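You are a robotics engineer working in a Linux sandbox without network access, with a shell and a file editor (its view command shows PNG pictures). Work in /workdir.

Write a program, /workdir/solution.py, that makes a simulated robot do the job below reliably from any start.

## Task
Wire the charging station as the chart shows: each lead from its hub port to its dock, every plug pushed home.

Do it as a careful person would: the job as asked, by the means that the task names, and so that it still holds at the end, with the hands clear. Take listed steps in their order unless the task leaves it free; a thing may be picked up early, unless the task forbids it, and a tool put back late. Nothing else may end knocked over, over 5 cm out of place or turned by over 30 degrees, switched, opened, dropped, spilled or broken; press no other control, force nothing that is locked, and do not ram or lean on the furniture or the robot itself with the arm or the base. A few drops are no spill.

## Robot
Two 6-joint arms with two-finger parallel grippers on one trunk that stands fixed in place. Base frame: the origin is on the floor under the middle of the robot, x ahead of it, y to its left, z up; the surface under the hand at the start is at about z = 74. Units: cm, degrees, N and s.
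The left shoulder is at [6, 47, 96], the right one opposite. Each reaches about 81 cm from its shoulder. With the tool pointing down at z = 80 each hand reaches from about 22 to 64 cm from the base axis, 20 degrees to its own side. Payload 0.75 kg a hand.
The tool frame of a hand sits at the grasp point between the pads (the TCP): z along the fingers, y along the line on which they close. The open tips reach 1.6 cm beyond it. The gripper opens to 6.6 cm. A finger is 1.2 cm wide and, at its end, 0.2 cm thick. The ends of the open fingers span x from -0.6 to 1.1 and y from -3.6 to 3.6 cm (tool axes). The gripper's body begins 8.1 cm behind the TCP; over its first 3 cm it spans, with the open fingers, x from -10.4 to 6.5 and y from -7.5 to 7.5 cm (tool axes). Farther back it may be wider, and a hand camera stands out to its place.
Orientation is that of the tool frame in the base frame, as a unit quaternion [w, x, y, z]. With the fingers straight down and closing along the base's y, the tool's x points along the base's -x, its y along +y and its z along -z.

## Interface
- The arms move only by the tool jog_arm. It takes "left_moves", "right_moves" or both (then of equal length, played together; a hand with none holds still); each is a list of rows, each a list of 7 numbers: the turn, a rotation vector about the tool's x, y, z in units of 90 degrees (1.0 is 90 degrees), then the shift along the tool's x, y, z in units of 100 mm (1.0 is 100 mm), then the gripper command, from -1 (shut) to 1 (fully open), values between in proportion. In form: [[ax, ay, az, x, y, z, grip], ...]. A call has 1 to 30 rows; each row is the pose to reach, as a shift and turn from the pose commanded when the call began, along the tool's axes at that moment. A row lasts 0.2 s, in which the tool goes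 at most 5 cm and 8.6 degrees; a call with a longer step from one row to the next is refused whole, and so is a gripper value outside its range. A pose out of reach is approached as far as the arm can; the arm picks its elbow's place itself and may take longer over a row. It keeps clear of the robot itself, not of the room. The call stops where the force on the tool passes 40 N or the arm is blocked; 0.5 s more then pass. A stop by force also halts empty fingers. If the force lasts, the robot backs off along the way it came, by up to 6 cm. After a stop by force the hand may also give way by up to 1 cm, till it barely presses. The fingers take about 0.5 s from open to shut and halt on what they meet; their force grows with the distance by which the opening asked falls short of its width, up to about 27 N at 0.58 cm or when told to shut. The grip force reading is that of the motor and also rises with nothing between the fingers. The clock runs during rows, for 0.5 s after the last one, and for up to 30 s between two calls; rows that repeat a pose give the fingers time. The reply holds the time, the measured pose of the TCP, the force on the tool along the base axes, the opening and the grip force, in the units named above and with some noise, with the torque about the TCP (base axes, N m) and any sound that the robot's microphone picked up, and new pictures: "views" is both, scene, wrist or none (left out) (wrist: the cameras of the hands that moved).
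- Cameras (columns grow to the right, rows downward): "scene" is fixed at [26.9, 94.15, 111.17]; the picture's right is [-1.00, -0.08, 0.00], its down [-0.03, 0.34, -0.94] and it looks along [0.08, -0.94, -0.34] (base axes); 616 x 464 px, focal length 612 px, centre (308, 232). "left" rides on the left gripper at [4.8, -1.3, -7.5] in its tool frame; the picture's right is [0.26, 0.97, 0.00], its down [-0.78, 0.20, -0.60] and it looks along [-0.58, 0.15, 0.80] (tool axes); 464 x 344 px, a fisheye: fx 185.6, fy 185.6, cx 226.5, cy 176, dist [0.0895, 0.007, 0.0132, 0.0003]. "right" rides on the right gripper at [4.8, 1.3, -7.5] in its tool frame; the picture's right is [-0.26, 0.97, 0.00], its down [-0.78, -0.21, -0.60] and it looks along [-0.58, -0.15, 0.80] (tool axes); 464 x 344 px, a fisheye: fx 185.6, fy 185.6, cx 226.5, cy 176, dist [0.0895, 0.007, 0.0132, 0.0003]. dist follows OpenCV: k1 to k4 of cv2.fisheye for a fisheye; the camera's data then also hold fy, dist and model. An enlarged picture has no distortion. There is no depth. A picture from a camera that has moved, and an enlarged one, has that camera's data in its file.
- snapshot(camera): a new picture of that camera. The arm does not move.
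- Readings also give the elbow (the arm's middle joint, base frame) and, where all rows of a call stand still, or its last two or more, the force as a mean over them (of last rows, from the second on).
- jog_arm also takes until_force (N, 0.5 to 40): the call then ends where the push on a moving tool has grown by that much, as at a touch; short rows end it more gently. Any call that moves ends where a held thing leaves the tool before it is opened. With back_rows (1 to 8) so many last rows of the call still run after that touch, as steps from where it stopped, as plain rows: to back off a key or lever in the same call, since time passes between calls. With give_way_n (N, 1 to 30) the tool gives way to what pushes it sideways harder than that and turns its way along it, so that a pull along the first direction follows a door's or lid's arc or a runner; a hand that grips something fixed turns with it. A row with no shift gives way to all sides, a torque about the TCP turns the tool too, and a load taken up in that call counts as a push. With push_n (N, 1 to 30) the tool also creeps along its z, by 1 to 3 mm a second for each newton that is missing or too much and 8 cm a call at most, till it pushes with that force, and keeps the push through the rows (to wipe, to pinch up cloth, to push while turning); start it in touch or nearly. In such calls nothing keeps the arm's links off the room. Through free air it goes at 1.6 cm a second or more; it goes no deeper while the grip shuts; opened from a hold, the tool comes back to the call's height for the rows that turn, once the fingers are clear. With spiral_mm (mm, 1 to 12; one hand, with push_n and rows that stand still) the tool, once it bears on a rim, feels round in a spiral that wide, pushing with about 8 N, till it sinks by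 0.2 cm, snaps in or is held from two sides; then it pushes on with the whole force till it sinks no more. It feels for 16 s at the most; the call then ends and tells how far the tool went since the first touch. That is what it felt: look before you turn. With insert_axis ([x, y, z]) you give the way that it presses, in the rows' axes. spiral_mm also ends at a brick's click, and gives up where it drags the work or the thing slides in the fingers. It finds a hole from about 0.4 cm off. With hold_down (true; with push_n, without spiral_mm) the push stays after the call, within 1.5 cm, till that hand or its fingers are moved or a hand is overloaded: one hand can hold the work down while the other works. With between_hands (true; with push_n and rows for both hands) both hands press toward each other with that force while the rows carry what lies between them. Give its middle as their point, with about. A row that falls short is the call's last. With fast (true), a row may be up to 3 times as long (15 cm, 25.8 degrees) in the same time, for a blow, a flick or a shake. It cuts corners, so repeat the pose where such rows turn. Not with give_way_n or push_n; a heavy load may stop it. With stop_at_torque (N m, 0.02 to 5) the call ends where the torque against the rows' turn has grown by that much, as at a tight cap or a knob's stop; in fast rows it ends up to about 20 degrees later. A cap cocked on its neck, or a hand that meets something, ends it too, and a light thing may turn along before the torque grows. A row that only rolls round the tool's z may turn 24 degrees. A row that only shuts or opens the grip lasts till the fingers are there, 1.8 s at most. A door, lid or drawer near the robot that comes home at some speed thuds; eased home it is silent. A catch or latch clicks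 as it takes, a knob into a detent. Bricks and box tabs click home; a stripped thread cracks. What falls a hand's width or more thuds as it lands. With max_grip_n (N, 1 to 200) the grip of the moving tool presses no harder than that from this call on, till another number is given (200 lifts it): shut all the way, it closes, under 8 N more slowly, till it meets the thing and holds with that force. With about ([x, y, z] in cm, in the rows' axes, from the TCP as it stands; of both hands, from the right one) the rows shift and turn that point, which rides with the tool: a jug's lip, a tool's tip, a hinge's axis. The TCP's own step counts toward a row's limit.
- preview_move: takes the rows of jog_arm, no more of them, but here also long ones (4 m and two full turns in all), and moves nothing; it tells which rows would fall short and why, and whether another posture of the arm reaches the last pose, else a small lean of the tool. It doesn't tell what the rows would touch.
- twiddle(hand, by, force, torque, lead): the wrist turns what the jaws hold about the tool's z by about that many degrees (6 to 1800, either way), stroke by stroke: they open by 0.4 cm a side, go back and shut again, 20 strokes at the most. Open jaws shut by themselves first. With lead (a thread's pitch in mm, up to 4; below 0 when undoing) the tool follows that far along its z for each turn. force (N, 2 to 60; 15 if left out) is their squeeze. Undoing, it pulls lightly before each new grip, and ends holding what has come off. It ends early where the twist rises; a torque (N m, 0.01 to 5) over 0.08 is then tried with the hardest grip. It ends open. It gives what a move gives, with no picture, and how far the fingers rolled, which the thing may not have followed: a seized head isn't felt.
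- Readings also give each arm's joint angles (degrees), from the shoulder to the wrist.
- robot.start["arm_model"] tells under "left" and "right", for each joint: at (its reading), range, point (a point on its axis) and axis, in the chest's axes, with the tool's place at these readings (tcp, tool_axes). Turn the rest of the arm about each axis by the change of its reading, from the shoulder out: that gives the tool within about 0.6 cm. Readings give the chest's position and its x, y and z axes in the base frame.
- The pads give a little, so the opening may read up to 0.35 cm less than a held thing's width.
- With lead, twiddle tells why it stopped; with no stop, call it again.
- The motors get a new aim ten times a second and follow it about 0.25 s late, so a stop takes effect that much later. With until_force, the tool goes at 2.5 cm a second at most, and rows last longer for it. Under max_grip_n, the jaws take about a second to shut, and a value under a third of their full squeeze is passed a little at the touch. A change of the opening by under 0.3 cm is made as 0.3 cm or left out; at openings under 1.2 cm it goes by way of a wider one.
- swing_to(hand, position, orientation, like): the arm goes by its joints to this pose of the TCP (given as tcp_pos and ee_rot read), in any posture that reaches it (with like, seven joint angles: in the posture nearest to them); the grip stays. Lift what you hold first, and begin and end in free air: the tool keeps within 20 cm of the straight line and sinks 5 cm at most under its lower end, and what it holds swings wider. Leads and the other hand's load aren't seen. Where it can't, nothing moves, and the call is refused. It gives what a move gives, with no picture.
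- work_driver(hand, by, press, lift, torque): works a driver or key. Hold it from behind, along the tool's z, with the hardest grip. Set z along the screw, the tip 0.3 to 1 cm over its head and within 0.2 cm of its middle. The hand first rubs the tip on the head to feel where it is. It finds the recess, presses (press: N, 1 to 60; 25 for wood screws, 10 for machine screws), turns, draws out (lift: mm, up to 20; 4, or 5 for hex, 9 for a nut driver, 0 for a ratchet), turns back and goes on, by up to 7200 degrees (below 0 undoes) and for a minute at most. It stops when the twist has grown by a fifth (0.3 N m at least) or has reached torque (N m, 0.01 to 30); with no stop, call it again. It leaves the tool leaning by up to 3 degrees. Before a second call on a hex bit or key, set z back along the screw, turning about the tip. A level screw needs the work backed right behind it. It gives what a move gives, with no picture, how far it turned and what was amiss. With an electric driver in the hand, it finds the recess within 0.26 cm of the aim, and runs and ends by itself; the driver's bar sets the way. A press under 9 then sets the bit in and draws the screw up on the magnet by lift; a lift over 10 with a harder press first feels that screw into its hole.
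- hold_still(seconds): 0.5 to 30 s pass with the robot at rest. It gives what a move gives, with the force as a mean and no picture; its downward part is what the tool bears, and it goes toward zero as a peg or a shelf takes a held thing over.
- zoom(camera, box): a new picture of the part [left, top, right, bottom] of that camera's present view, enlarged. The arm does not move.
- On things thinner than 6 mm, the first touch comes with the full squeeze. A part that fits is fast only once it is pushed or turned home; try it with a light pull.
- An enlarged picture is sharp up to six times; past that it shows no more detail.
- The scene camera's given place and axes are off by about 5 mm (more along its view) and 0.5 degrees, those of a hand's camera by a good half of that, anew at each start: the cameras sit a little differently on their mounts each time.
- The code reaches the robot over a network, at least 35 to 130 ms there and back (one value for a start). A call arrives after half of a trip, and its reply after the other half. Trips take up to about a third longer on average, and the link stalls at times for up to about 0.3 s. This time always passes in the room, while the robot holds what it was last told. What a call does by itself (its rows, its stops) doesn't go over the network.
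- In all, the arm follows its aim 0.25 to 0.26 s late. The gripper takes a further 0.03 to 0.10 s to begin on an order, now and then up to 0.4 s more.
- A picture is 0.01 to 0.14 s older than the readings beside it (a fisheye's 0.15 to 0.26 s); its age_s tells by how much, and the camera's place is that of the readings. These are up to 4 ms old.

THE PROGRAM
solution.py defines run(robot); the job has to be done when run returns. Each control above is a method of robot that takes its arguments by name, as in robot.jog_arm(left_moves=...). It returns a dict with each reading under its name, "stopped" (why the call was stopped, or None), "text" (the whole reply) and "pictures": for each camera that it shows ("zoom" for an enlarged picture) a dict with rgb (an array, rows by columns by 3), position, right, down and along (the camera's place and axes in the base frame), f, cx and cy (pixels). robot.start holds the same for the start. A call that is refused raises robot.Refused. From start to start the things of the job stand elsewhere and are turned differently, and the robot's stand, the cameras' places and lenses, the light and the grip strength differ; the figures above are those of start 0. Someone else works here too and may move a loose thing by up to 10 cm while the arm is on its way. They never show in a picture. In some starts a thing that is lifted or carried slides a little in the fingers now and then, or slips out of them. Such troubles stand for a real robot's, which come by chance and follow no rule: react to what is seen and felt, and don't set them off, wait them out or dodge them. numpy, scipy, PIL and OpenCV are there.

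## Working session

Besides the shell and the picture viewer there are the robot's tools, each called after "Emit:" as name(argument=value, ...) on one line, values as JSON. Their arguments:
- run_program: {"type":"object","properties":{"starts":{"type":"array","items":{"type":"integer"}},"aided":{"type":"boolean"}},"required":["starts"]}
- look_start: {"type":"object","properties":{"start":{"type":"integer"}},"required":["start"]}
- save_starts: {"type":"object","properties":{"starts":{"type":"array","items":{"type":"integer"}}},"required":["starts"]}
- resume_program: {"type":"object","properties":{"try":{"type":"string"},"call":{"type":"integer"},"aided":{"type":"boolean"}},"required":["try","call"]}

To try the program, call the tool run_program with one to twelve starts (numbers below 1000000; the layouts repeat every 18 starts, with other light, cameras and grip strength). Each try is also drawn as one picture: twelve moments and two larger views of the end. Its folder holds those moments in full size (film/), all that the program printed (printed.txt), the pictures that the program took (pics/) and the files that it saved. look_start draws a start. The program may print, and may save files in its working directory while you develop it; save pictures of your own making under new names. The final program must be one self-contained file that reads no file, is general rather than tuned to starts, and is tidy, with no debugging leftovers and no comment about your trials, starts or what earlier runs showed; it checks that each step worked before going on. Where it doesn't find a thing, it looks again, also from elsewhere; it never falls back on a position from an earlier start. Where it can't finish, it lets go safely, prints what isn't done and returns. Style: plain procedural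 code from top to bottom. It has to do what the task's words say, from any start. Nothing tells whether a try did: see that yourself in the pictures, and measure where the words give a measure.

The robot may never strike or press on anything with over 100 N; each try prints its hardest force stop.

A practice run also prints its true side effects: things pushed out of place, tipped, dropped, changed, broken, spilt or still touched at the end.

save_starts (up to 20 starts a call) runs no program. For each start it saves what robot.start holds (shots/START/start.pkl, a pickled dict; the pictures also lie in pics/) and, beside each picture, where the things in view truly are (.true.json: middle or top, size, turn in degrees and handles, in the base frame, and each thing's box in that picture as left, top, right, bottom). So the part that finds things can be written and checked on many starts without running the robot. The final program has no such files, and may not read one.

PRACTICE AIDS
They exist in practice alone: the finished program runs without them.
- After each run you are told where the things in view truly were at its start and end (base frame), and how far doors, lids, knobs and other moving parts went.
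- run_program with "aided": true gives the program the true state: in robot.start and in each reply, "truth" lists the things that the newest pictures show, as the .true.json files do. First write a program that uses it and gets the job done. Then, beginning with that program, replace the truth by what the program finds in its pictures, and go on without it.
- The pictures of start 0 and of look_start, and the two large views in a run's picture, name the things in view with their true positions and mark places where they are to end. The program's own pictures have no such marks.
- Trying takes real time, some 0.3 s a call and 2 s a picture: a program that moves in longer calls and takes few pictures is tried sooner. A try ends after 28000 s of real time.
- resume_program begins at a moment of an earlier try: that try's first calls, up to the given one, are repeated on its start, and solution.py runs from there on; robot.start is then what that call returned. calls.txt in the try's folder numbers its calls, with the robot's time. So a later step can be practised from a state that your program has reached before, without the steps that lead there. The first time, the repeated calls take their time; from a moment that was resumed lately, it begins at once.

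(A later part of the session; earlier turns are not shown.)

View /workdir/runs/044_start200/film.png

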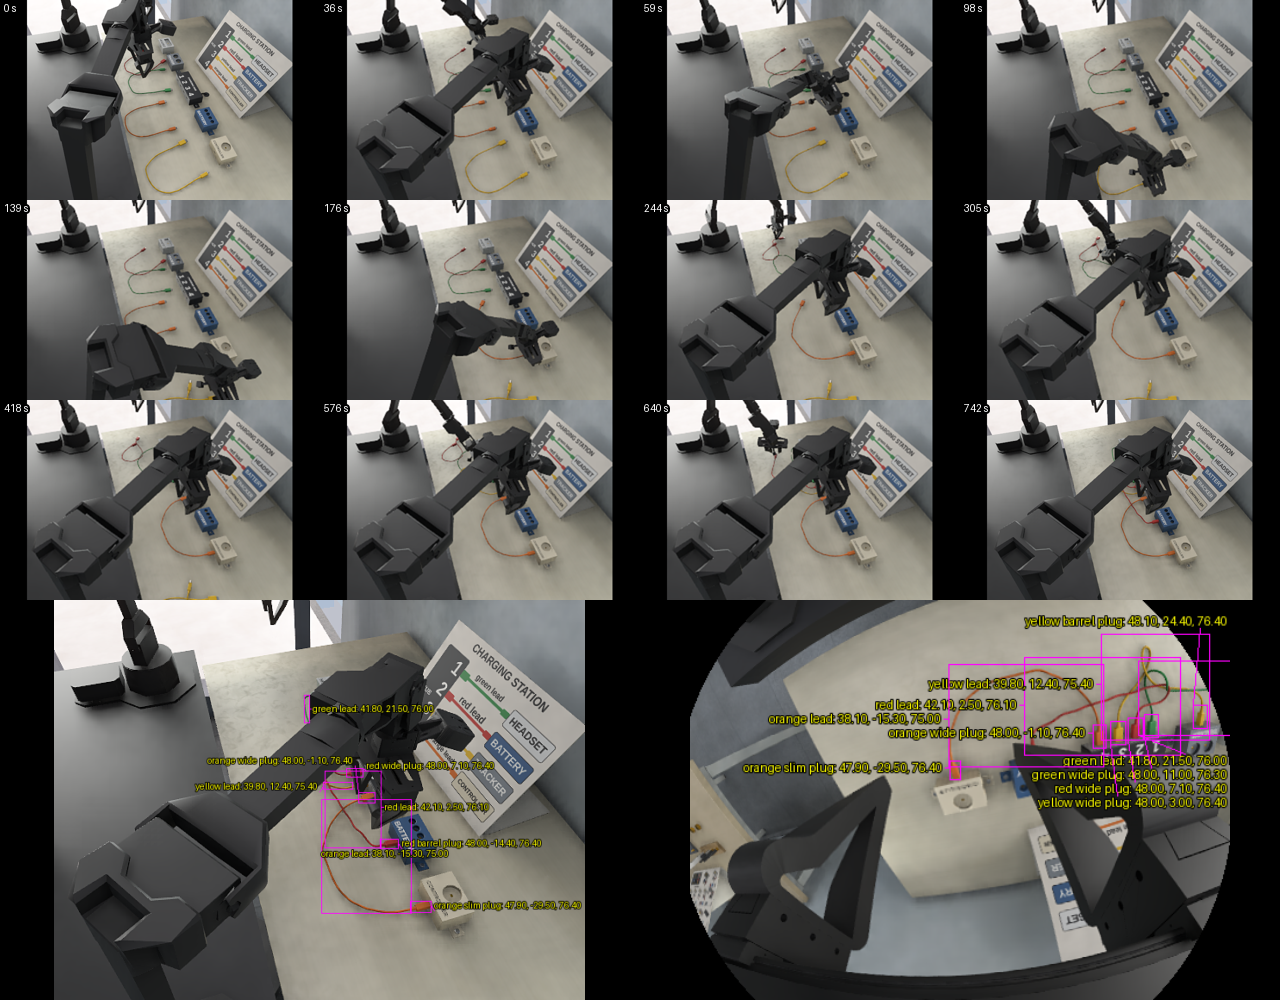

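Emit:
run_program(starts=[212,213,214,215,216,217,218,219,220,221,222,223])

```text
start 212: the program ran to its end; ended at 654 s after 583 calls; force stops 0; side effects: none; picture: runs/045_start212/film.png
truly, at the start (base frame, cm): green lead middle [32.7, 8.8, 74.2]; green wide plug middle [46.1, 3.1, 74.5], turned -77.0 degrees; green slim plug middle [42.5, 17.6, 74.5], turned -77.0 degrees; red lead middle [32.2, 27.4, 74.2]; red wide plug middle [46.1, 26.2, 74.5], turned -62.0 degrees; red barrel plug middle [39.1, 39.5, 74.6], turned -62.0 degrees; yellow lead middle [26.5, -32.3, 74.2]; yellow wide plug middle [39.9, -28.8, 74.5], turned -108.0 degrees; yellow barrel plug middle [35.3, -43.1, 74.6], turned -108.0 degrees; orange lead middle [25.3, -12.6, 74.2]; orange wide plug middle [30.9, 0.1, 74.5], turned -56.0 degrees; orange slim plug middle [39.1, -12.5, 74.5], turned -56.0 degrees
truly, at the end (base frame, cm): green lead middle [38.1, 20.7, 75.0]; green wide plug middle [48.0, 6.0, 76.4], turned -90.0 degrees; green slim plug middle [47.8, 34.5, 76.4], turned -89.0 degrees; red lead middle [39.1, -8.5, 77.0]; red wide plug middle [48.0, 2.0, 76.4], turned -89.0 degrees; red barrel plug middle [48.1, -19.5, 76.4], turned -90.0 degrees; yellow lead middle [38.5, 11.3, 76.4]; yellow wide plug middle [48.0, -2.0, 76.4], turned -90.0 degrees; yellow barrel plug middle [47.9, 19.5, 76.5], turned -90.0 degrees; orange lead middle [38.2, -20.4, 75.0]; orange wide plug middle [48.0, -6.0, 76.3], turned -89.0 degrees; orange slim plug middle [47.9, -34.5, 76.4], turned -90.0 degrees
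All plugs are home.

start 213: the program ran to its end; ended at 644 s after 630 calls; force stops 0; side effects: none; picture: runs/045_start213/film.png
truly, at the start (base frame, cm): green lead middle [28.7, 20.0, 74.2]; green wide plug middle [35.2, 8.6, 74.5], turned -123.0 degrees; green slim plug middle [43.3, 21.2, 74.5], turned -123.0 degrees; red lead middle [26.2, 38.6, 74.2]; red wide plug middle [33.5, 26.8, 74.5], turned -116.0 degrees; red barrel plug middle [40.0, 40.3, 74.6], turned -116.0 degrees; yellow lead middle [33.2, -26.0, 74.2]; yellow wide plug middle [43.8, -17.0, 74.5], turned -82.0 degrees; yellow barrel plug middle [45.9, -31.9, 74.6], turned -82.0 degrees; orange lead middle [26.7, -1.9, 74.2]; orange wide plug middle [40.3, 0.8, 74.5], turned -111.0 degrees; orange slim plug middle [34.8, -13.1, 74.5], turned -111.0 degrees
truly, at the end (base frame, cm): green lead middle [38.1, 24.6, 75.0]; green wide plug middle [48.0, 11.0, 76.4], turned -91.0 degrees; green slim plug middle [47.9, 39.4, 76.4], turned -88.0 degrees; red lead middle [38.2, -5.9, 76.5]; red wide plug middle [48.0, 6.9, 76.4], turned -87.0 degrees; red barrel plug middle [48.1, -14.5, 76.4], turned -89.0 degrees; yellow lead middle [39.0, 13.6, 77.0]; yellow wide plug middle [48.0, 3.1, 76.4], turned -91.0 degrees; yellow barrel plug middle [48.1, 24.5, 76.4], turned -90.0 degrees; orange lead middle [38.1, -15.2, 75.0]; orange wide plug middle [48.0, -1.0, 76.3], turned -89.0 degrees; orange slim plug middle [47.9, -29.4, 76.4], turned -94.0 degrees
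All plugs are home.

start 214: the program ran to its end; ended at 693 s after 616 calls; force stops 0; side effects: none; picture: runs/045_start214/film.png
truly, at the start (base frame, cm): green lead middle [31.4, 15.2, 74.3]; green wide plug middle [44.1, 9.4, 74.5], turned -82.0 degrees; green slim plug middle [41.9, 24.2, 74.5], turned -82.0 degrees; red lead middle [28.8, 32.2, 74.2]; red wide plug middle [42.6, 30.7, 74.5], turned -64.0 degrees; red barrel plug middle [35.9, 44.1, 74.6], turned -64.0 degrees; yellow lead middle [39.1, -40.7, 74.2]; yellow wide plug middle [44.1, -27.7, 74.5], turned -54.0 degrees; yellow barrel plug middle [53.0, -39.8, 74.6], turned -54.0 degrees; orange lead middle [38.6, 8.9, 74.2]; orange wide plug middle [52.1, 12.2, 74.5], turned -109.0 degrees; orange slim plug middle [47.2, -1.9, 74.5], turned -109.0 degrees
truly, at the end (base frame, cm): green lead middle [43.1, 25.0, 75.0]; green wide plug middle [53.0, 11.0, 76.4], turned -91.0 degrees; green slim plug middle [52.9, 39.4, 76.4], turned -88.0 degrees; red lead middle [43.7, -4.7, 76.7]; red wide plug middle [53.0, 7.0, 76.4], turned -89.0 degrees; red barrel plug middle [53.0, -14.5, 76.4], turned -91.0 degrees; yellow lead middle [43.0, 14.5, 77.0]; yellow wide plug middle [53.0, 3.0, 76.4], turned -91.0 degrees; yellow barrel plug middle [53.1, 24.5, 76.4], turned -90.0 degrees; orange lead middle [43.2, -15.1, 74.9]; orange wide plug middle [53.0, -1.0, 76.3], turned -90.0 degrees; orange slim plug middle [52.9, -29.5, 76.4], turned -91.0 degrees
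All plugs are home.

start 215: the program ran to its end; ended at 662 s after 632 calls; force stops 0; side effects: none; picture: runs/045_start215/film.png
truly, at the start (base frame, cm): green lead middle [25.1, 16.1, 74.3]; green wide plug middle [33.4, 4.9, 74.5], turned -110.0 degrees; green slim plug middle [38.6, 19.0, 74.5], turned -111.0 degrees; red lead middle [30.4, 28.0, 74.2]; red wide plug middle [45.5, 25.5, 74.5], turned -56.0 degrees; red barrel plug middle [37.0, 37.8, 74.6], turned -56.0 degrees; yellow lead middle [33.5, -28.1, 74.2]; yellow wide plug middle [44.5, -19.6, 74.5], turned -85.0 degrees; yellow barrel plug middle [45.9, -34.5, 74.6], turned -85.0 degrees; orange lead middle [28.9, 2.0, 74.2]; orange wide plug middle [42.8, 2.2, 74.5], turned -122.0 degrees; orange slim plug middle [34.8, -10.5, 74.5], turned -122.0 degrees; wiring chart middle [72.1, 14.6, 87.3], turned -89.0 degrees
truly, at the end (base frame, cm): green lead middle [38.8, 23.5, 75.0]; green wide plug middle [48.0, 11.0, 76.4], turned -90.0 degrees; green slim plug middle [47.9, 39.5, 76.4], turned -88.0 degrees; red lead middle [39.2, 0.1, 75.2]; red wide plug middle [48.0, 7.1, 76.4], turned -91.0 degrees; red barrel plug middle [48.1, -14.5, 76.4], turned 90.0 degrees; yellow lead middle [38.0, 14.9, 77.0]; yellow wide plug middle [48.0, 3.1, 76.4], turned -91.0 degrees; yellow barrel plug middle [48.1, 24.5, 76.4], turned -90.0 degrees; orange lead middle [38.2, -15.4, 74.9]; orange wide plug middle [48.0, -1.0, 76.3], turned -88.0 degrees; orange slim plug middle [47.9, -29.5, 76.4], turned -91.0 degrees
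All plugs are home.

start 216: the program ran to its end; ended at 636 s after 606 calls; force stops 0; side effects: none; picture: runs/045_start216/film.png
truly, at the start (base frame, cm): green lead middle [28.8, 21.4, 74.2]; green wide plug middle [36.9, 10.1, 74.5], turned -112.0 degrees; green slim plug middle [42.4, 24.1, 74.5], turned -112.0 degrees; red lead middle [26.5, 39.2, 74.2]; red wide plug middle [37.7, 31.0, 74.5], turned -94.0 degrees; red barrel plug middle [38.6, 46.0, 74.6], turned -94.0 degrees; yellow lead middle [27.6, -24.5, 74.2]; yellow wide plug middle [41.5, -25.1, 74.5], turned -125.0 degrees; yellow barrel plug middle [32.9, -37.4, 74.6], turned -125.0 degrees; orange lead middle [31.8, 7.6, 74.3]; orange wide plug middle [45.4, 10.8, 74.5], turned -109.0 degrees; orange slim plug middle [40.3, -3.3, 74.5], turned -110.0 degrees; wiring chart middle [73.1, -0.8, 87.3], turned -96.0 degrees
truly, at the end (base frame, cm): green lead middle [38.1, 25.3, 75.0]; green wide plug middle [48.0, 11.0, 76.4], turned -90.0 degrees; green slim plug middle [47.9, 39.5, 76.4], turned -89.0 degrees; red lead middle [38.7, -5.7, 76.3]; red wide plug middle [48.0, 7.0, 76.4], turned -89.0 degrees; red barrel plug middle [48.0, -14.4, 76.5], turned -92.0 degrees; yellow lead middle [37.9, 14.7, 77.1]; yellow wide plug middle [48.0, 3.1, 76.4], turned -91.0 degrees; yellow barrel plug middle [48.0, 24.5, 76.5], turned -90.0 degrees; orange lead middle [38.2, -15.3, 74.9]; orange wide plug middle [48.0, -1.0, 76.3], turned -89.0 degrees; orange slim plug middle [47.8, -29.5, 76.4], turned -91.0 degrees
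All plugs are home.

start 217: the program ran to its end; ended at 694 s after 668 calls; force stops 0; side effects: none; picture: runs/045_start217/film.png
truly, at the start (base frame, cm): green lead middle [27.5, 20.5, 74.4]; green wide plug middle [36.0, 9.5, 74.5], turned -112.0 degrees; green slim plug middle [40.9, 23.6, 74.5], turned -109.0 degrees; red lead middle [34.2, 32.1, 74.2]; red wide plug middle [48.0, 31.3, 74.5], turned -60.0 degrees; red barrel plug middle [40.6, 44.4, 74.6], turned -60.0 degrees; yellow lead middle [29.3, -18.9, 74.2]; yellow wide plug middle [43.2, -18.4, 74.5], turned -121.0 degrees; yellow barrel plug middle [35.5, -31.3, 74.6], turned -121.0 degrees; orange lead middle [31.5, 0.8, 74.2]; orange wide plug middle [44.8, 4.8, 74.5], turned -106.0 degrees; orange slim plug middle [40.6, -9.6, 74.5], turned -106.0 degrees; wiring chart middle [74.5, 16.2, 87.3], turned -83.0 degrees
truly, at the end (base frame, cm): green lead middle [38.1, 25.2, 75.0]; green wide plug middle [48.0, 11.0, 76.3], turned -90.0 degrees; green slim plug middle [47.9, 39.5, 76.4], turned -88.0 degrees; red lead middle [38.0, -5.1, 76.8]; red wide plug middle [48.0, 7.0, 76.4], turned -88.0 degrees; red barrel plug middle [48.0, -14.5, 76.4], turned -90.0 degrees; yellow lead middle [39.0, 13.1, 77.0]; yellow wide plug middle [48.0, 3.0, 76.4], turned -91.0 degrees; yellow barrel plug middle [48.0, 24.5, 76.5], turned -90.0 degrees; orange lead middle [38.2, -15.2, 75.0]; orange wide plug middle [48.0, -1.0, 76.3], turned -90.0 degrees; orange slim plug middle [47.9, -29.4, 76.4], turned -93.0 degrees
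All plugs are home.

start 218: the program ran to its end; ended at 728 s after 696 calls; force stops 0; side effects: none; picture: runs/045_start218/film.png
truly, at the start (base frame, cm): green lead middle [32.6, 16.7, 74.3]; green wide plug middle [43.2, 7.7, 74.5], turned -98.0 degrees; green slim plug middle [45.1, 22.6, 74.5], turned -97.0 degrees; red lead middle [33.6, 29.2, 74.3]; red wide plug middle [47.6, 28.8, 74.5], turned -59.0 degrees; red barrel plug middle [39.9, 41.6, 74.6], turned -59.0 degrees; yellow lead middle [29.5, -30.7, 74.2]; yellow wide plug middle [39.7, -21.1, 74.5], turned -79.0 degrees; yellow barrel plug middle [42.5, -35.9, 74.6], turned -79.0 degrees; orange lead middle [26.4, -6.2, 74.2]; orange wide plug middle [38.1, 1.2, 74.5], turned -90.0 degrees; orange slim plug middle [37.9, -13.8, 74.5], turned -90.0 degrees; wiring chart middle [75.7, 4.4, 87.3], turned -85.0 degrees
truly, at the end (base frame, cm): green lead middle [41.7, 21.5, 76.2]; green wide plug middle [48.0, 11.0, 76.3], turned -90.0 degrees; green slim plug middle [47.9, 39.4, 76.4], turned -86.0 degrees; red lead middle [41.8, 2.2, 76.4]; red wide plug middle [48.0, 7.1, 76.4], turned -91.0 degrees; red barrel plug middle [48.0, -14.4, 76.5], turned -92.0 degrees; yellow lead middle [39.7, 12.7, 75.5]; yellow wide plug middle [48.0, 3.1, 76.4], turned -92.0 degrees; yellow barrel plug middle [48.1, 24.5, 76.4], turned -89.0 degrees; orange lead middle [38.1, -15.2, 75.0]; orange wide plug middle [48.0, -1.0, 76.3], turned -89.0 degrees; orange slim plug middle [47.9, -29.4, 76.4], turned -93.0 degrees
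All plugs are home.

start 219: the program ran to its end; ended at 681 s after 657 calls; force stops 0; side effects: none; picture: runs/045_start219/film.png
truly, at the start (base frame, cm): green lead middle [35.6, 3.3, 74.2]; green wide plug middle [48.2, -2.5, 74.5], turned -82.0 degrees; green slim plug middle [46.0, 12.3, 74.5], turned -82.0 degrees; red lead middle [28.0, 19.3, 74.3]; red wide plug middle [38.4, 9.9, 74.6], turned -102.0 degrees; red barrel plug middle [40.7, 24.7, 74.6], turned -100.0 degrees; yellow lead middle [30.2, -40.4, 74.2]; yellow wide plug middle [36.8, -28.1, 74.5], turned -61.0 degrees; yellow barrel plug middle [44.1, -41.1, 74.6], turned -61.0 degrees; orange lead middle [30.4, -12.9, 74.2]; orange wide plug middle [43.2, -7.3, 74.5], turned -99.0 degrees; orange slim plug middle [40.7, -22.1, 74.5], turned -99.0 degrees
truly, at the end (base frame, cm): green lead middle [43.0, 15.1, 75.0]; green wide plug middle [52.9, 1.1, 76.3], turned -91.0 degrees; green slim plug middle [52.8, 29.4, 76.4], turned -87.0 degrees; red lead middle [44.1, -13.3, 77.0]; red wide plug middle [53.0, -3.0, 76.4], turned -89.0 degrees; red barrel plug middle [53.0, -24.5, 76.4], turned -89.0 degrees; yellow lead middle [43.3, 5.6, 76.7]; yellow wide plug middle [53.0, -7.0, 76.4], turned -90.0 degrees; yellow barrel plug middle [53.1, 14.5, 76.4], turned -89.0 degrees; orange lead middle [43.2, -25.3, 75.0]; orange wide plug middle [53.0, -11.0, 76.4], turned -89.0 degrees; orange slim plug middle [52.9, -39.4, 76.4], turned -92.0 degrees
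All plugs are home.

start 220: the program ran to its end; ended at 714 s after 651 calls; force stops 0; side effects: none; picture: runs/045_start220/film.png
truly, at the start (base frame, cm): green lead middle [30.3, 14.3, 74.2]; green wide plug middle [44.2, 15.1, 74.5], turned -54.0 degrees; green slim plug middle [35.4, 27.2, 74.5], turned -54.0 degrees; red lead middle [31.9, 47.2, 74.2]; red wide plug middle [40.6, 36.4, 74.5], turned -108.0 degrees; yellow lead middle [30.8, -34.0, 74.2]; yellow wide plug middle [37.0, -21.6, 74.5], turned -59.0 degrees; yellow barrel plug middle [44.7, -34.4, 74.6], turned -59.0 degrees; orange lead middle [27.2, -5.6, 74.2]; orange wide plug middle [37.9, 3.2, 74.5], turned -83.0 degrees; orange slim plug middle [39.6, -11.7, 74.5], turned -83.0 degrees
truly, at the end (base frame, cm): green lead middle [38.1, 25.2, 75.0]; green wide plug middle [48.0, 11.0, 76.3], turned -91.0 degrees; green slim plug middle [47.9, 39.5, 76.4], turned -89.0 degrees; red lead middle [38.7, -6.3, 76.3]; red wide plug middle [48.0, 7.0, 76.4], turned -89.0 degrees; red barrel plug middle [48.1, -14.5, 76.4], turned -90.0 degrees; yellow lead middle [39.0, 13.8, 77.1]; yellow wide plug middle [48.0, 3.0, 76.4], turned -91.0 degrees; yellow barrel plug middle [48.0, 24.5, 76.4], turned -90.0 degrees; orange lead middle [38.2, -15.3, 75.0]; orange wide plug middle [48.0, -1.0, 76.3], turned -90.0 degrees; orange slim plug middle [47.9, -29.4, 76.4], turned -92.0 degrees
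All plugs are home.

start 221: the program ran to its end; ended at 686 s after 652 calls; force stops 0; side effects: none; picture: runs/045_start221/film.png
truly, at the start (base frame, cm): green lead middle [25.4, 22.3, 74.3]; green wide plug middle [36.1, 13.6, 74.5], turned -94.0 degrees; green slim plug middle [37.8, 28.7, 74.5], turned -97.0 degrees; red lead middle [33.5, 49.8, 74.2]; red wide plug middle [43.1, 39.7, 74.5], turned -104.0 degrees; red barrel plug middle [46.7, 54.3, 74.6], turned -104.0 degrees; yellow lead middle [26.0, -26.8, 74.2]; yellow wide plug middle [33.1, -14.9, 74.5], turned -63.0 degrees; yellow barrel plug middle [39.8, -28.3, 74.6], turned -63.0 degrees; orange lead middle [32.7, 9.9, 74.2]; orange wide plug middle [46.7, 9.9, 74.5], turned -122.0 degrees; orange slim plug middle [38.5, -2.6, 74.5], turned -123.0 degrees
truly, at the end (base frame, cm): green lead middle [38.1, 29.7, 75.0]; green wide plug middle [48.0, 16.0, 76.4], turned -90.0 degrees; green slim plug middle [47.9, 44.4, 76.4], turned -86.0 degrees; red lead middle [38.5, -1.2, 76.2]; red wide plug middle [48.0, 12.0, 76.4], turned -89.0 degrees; red barrel plug middle [48.0, -9.5, 76.3], turned -90.0 degrees; yellow lead middle [39.0, 18.7, 77.0]; yellow wide plug middle [48.0, 8.1, 76.4], turned -91.0 degrees; yellow barrel plug middle [48.0, 29.5, 76.4], turned -90.0 degrees; orange lead middle [38.2, -9.9, 74.9]; orange wide plug middle [48.0, 4.0, 76.3], turned -90.0 degrees; orange slim plug middle [47.9, -24.4, 76.4], turned -92.0 degrees
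All plugs are home.

start 222: the program ran to its end; ended at 661 s after 637 calls; force stops 0; side effects: none; picture: runs/045_start222/film.png
truly, at the start (base frame, cm): green lead middle [32.9, 4.4, 74.2]; green wide plug middle [44.3, -3.5, 74.5], turned -92.0 degrees; green slim plug middle [44.7, 11.5, 74.5], turned -92.0 degrees; red lead middle [39.3, 48.8, 74.2]; red wide plug middle [46.3, 36.8, 74.5], turned -117.0 degrees; red barrel plug middle [53.1, 50.1, 74.6], turned -117.0 degrees; yellow lead middle [27.3, -32.8, 74.2]; yellow wide plug middle [36.7, -22.5, 74.5], turned -75.0 degrees; yellow barrel plug middle [40.5, -37.0, 74.6], turned -75.0 degrees; orange lead middle [27.1, -6.7, 74.3]; orange wide plug middle [34.8, 4.9, 74.5], turned -65.0 degrees; orange slim plug middle [40.7, -8.8, 74.5], turned -66.0 degrees; wiring chart middle [73.1, 9.6, 87.3], turned -86.0 degrees
truly, at the end (base frame, cm): green lead middle [38.1, 25.0, 75.0]; green wide plug middle [48.0, 11.1, 76.3], turned -91.0 degrees; green slim plug middle [47.9, 39.4, 76.4], turned -88.0 degrees; red lead middle [37.9, -4.9, 76.8]; red wide plug middle [48.0, 7.0, 76.4], turned -88.0 degrees; red barrel plug middle [48.0, -14.5, 76.4], turned -90.0 degrees; yellow lead middle [38.9, 13.0, 77.0]; yellow wide plug middle [48.0, 3.0, 76.4], turned -90.0 degrees; yellow barrel plug middle [48.0, 24.5, 76.5], turned -89.0 degrees; orange lead middle [38.1, -15.2, 74.9]; orange wide plug middle [48.0, -1.0, 76.3], turned -89.0 degrees; orange slim plug middle [47.9, -29.3, 76.4], turned -94.0 degrees
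All plugs are home.

start 223: the program ran to its end; ended at 725 s after 654 calls; force stops 0; side effects: none; picture: runs/045_start223/film.png
truly, at the start (base frame, cm): green lead middle [31.8, 8.0, 74.2]; green wide plug middle [42.1, -1.4, 74.5], turned -99.0 degrees; green slim plug middle [44.4, 13.5, 74.5], turned -99.0 degrees; red lead middle [26.1, 32.6, 74.2]; red wide plug middle [34.9, 21.8, 74.5], turned -108.0 degrees; red barrel plug middle [39.6, 36.1, 74.6], turned -108.0 degrees; yellow lead middle [32.4, -40.2, 74.2]; yellow wide plug middle [41.1, -29.3, 74.5], turned -71.0 degrees; yellow barrel plug middle [45.9, -43.5, 74.6], turned -71.0 degrees; orange lead middle [33.0, -9.2, 74.2]; orange wide plug middle [46.8, -8.0, 74.5], turned -118.0 degrees; orange slim plug middle [39.7, -21.2, 74.5], turned -118.0 degrees; wiring chart middle [72.3, 3.4, 87.3], turned -89.0 degrees
truly, at the end (base frame, cm): green lead middle [38.1, 15.3, 75.0]; green wide plug middle [48.0, 1.1, 76.4], turned -91.0 degrees; green slim plug middle [47.9, 29.5, 76.4], turned -88.0 degrees; red lead middle [38.0, -14.8, 77.0]; red wide plug middle [48.0, -3.1, 76.4], turned -88.0 degrees; red barrel plug middle [48.1, -24.5, 76.5], turned -90.0 degrees; yellow lead middle [39.5, 3.0, 76.1]; yellow wide plug middle [48.0, -7.0, 76.4], turned -91.0 degrees; yellow barrel plug middle [48.0, 14.4, 76.4], turned -88.0 degrees; orange lead middle [38.2, -25.3, 75.0]; orange wide plug middle [48.0, -11.0, 76.4], turned -90.0 degrees; orange slim plug middle [47.9, -39.4, 76.4], turned -92.0 degrees
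All plugs are home.
```

```bash
cd /workdir; cmp solution.py runs/045_start215/solution.py && echo same; cat runs/04[45]_start*/printed.txt | sort | uniq -c; python3 - <<'EOF'
import glob, cv2, numpy as np
fs = sorted(glob.glob('runs/045_start215/pics/*.png') + glob.glob('runs/045_start215/pics/*.jpg'))
print(len(fs), [f.split('/')[-1] for f in fs[-10:]])
ims = [cv2.resize(cv2.imread(f), (330, 330)) for f in fs[-8:]]
cv2.imwrite('v/end215.png', np.vstack([np.hstack(ims[:4]), np.hstack(ims[4:])]))
EOF
```

```text
same
     24 All plugs are home.
119 ['632_zoom.png', '634_zoom.png', '658_zoom.png', '661_zoom.png', '664_zoom.png', '670_zoom.png', '672_zoom.png', '674_zoom.png', '677_zoom.png', '681_zoom.png']
```

View /workdir/runs/045_start215/film.png

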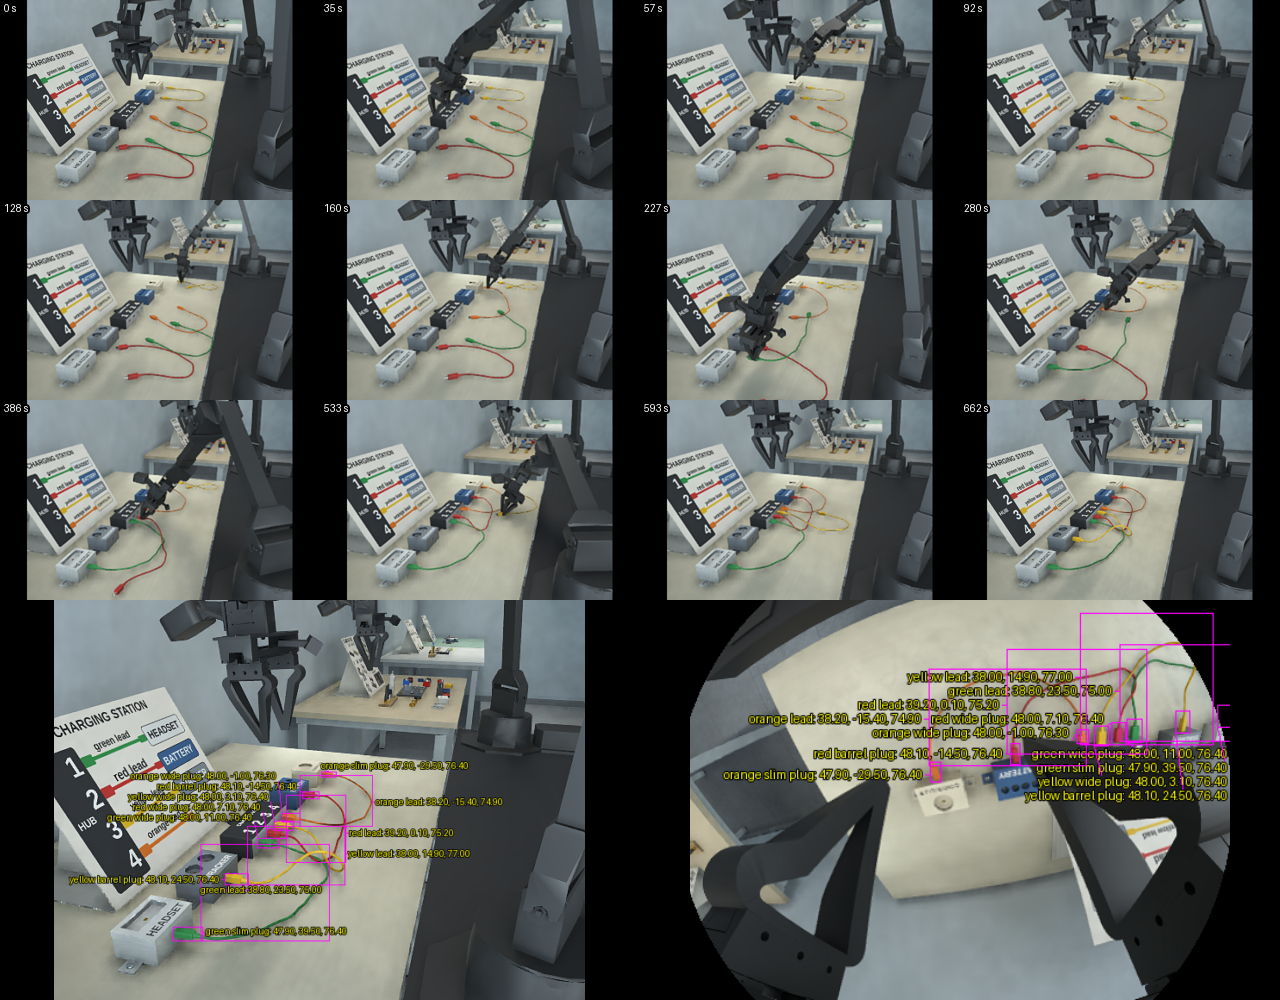

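View /workdir/v/end215.png

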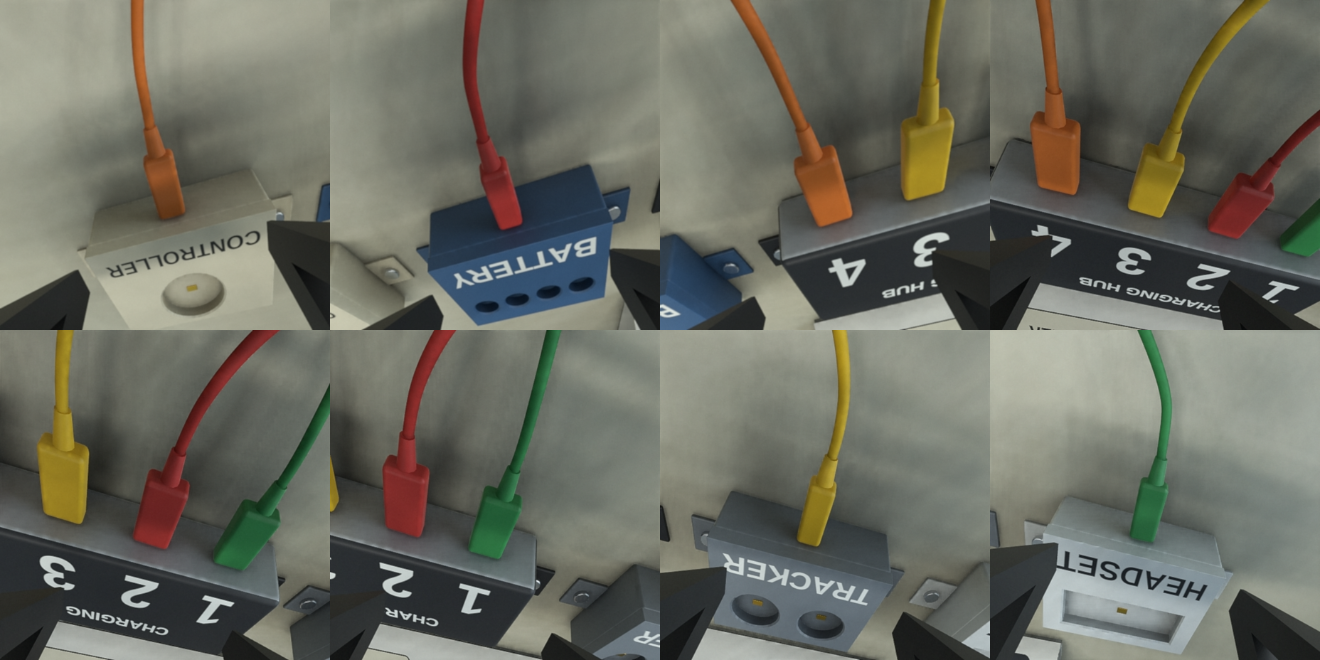

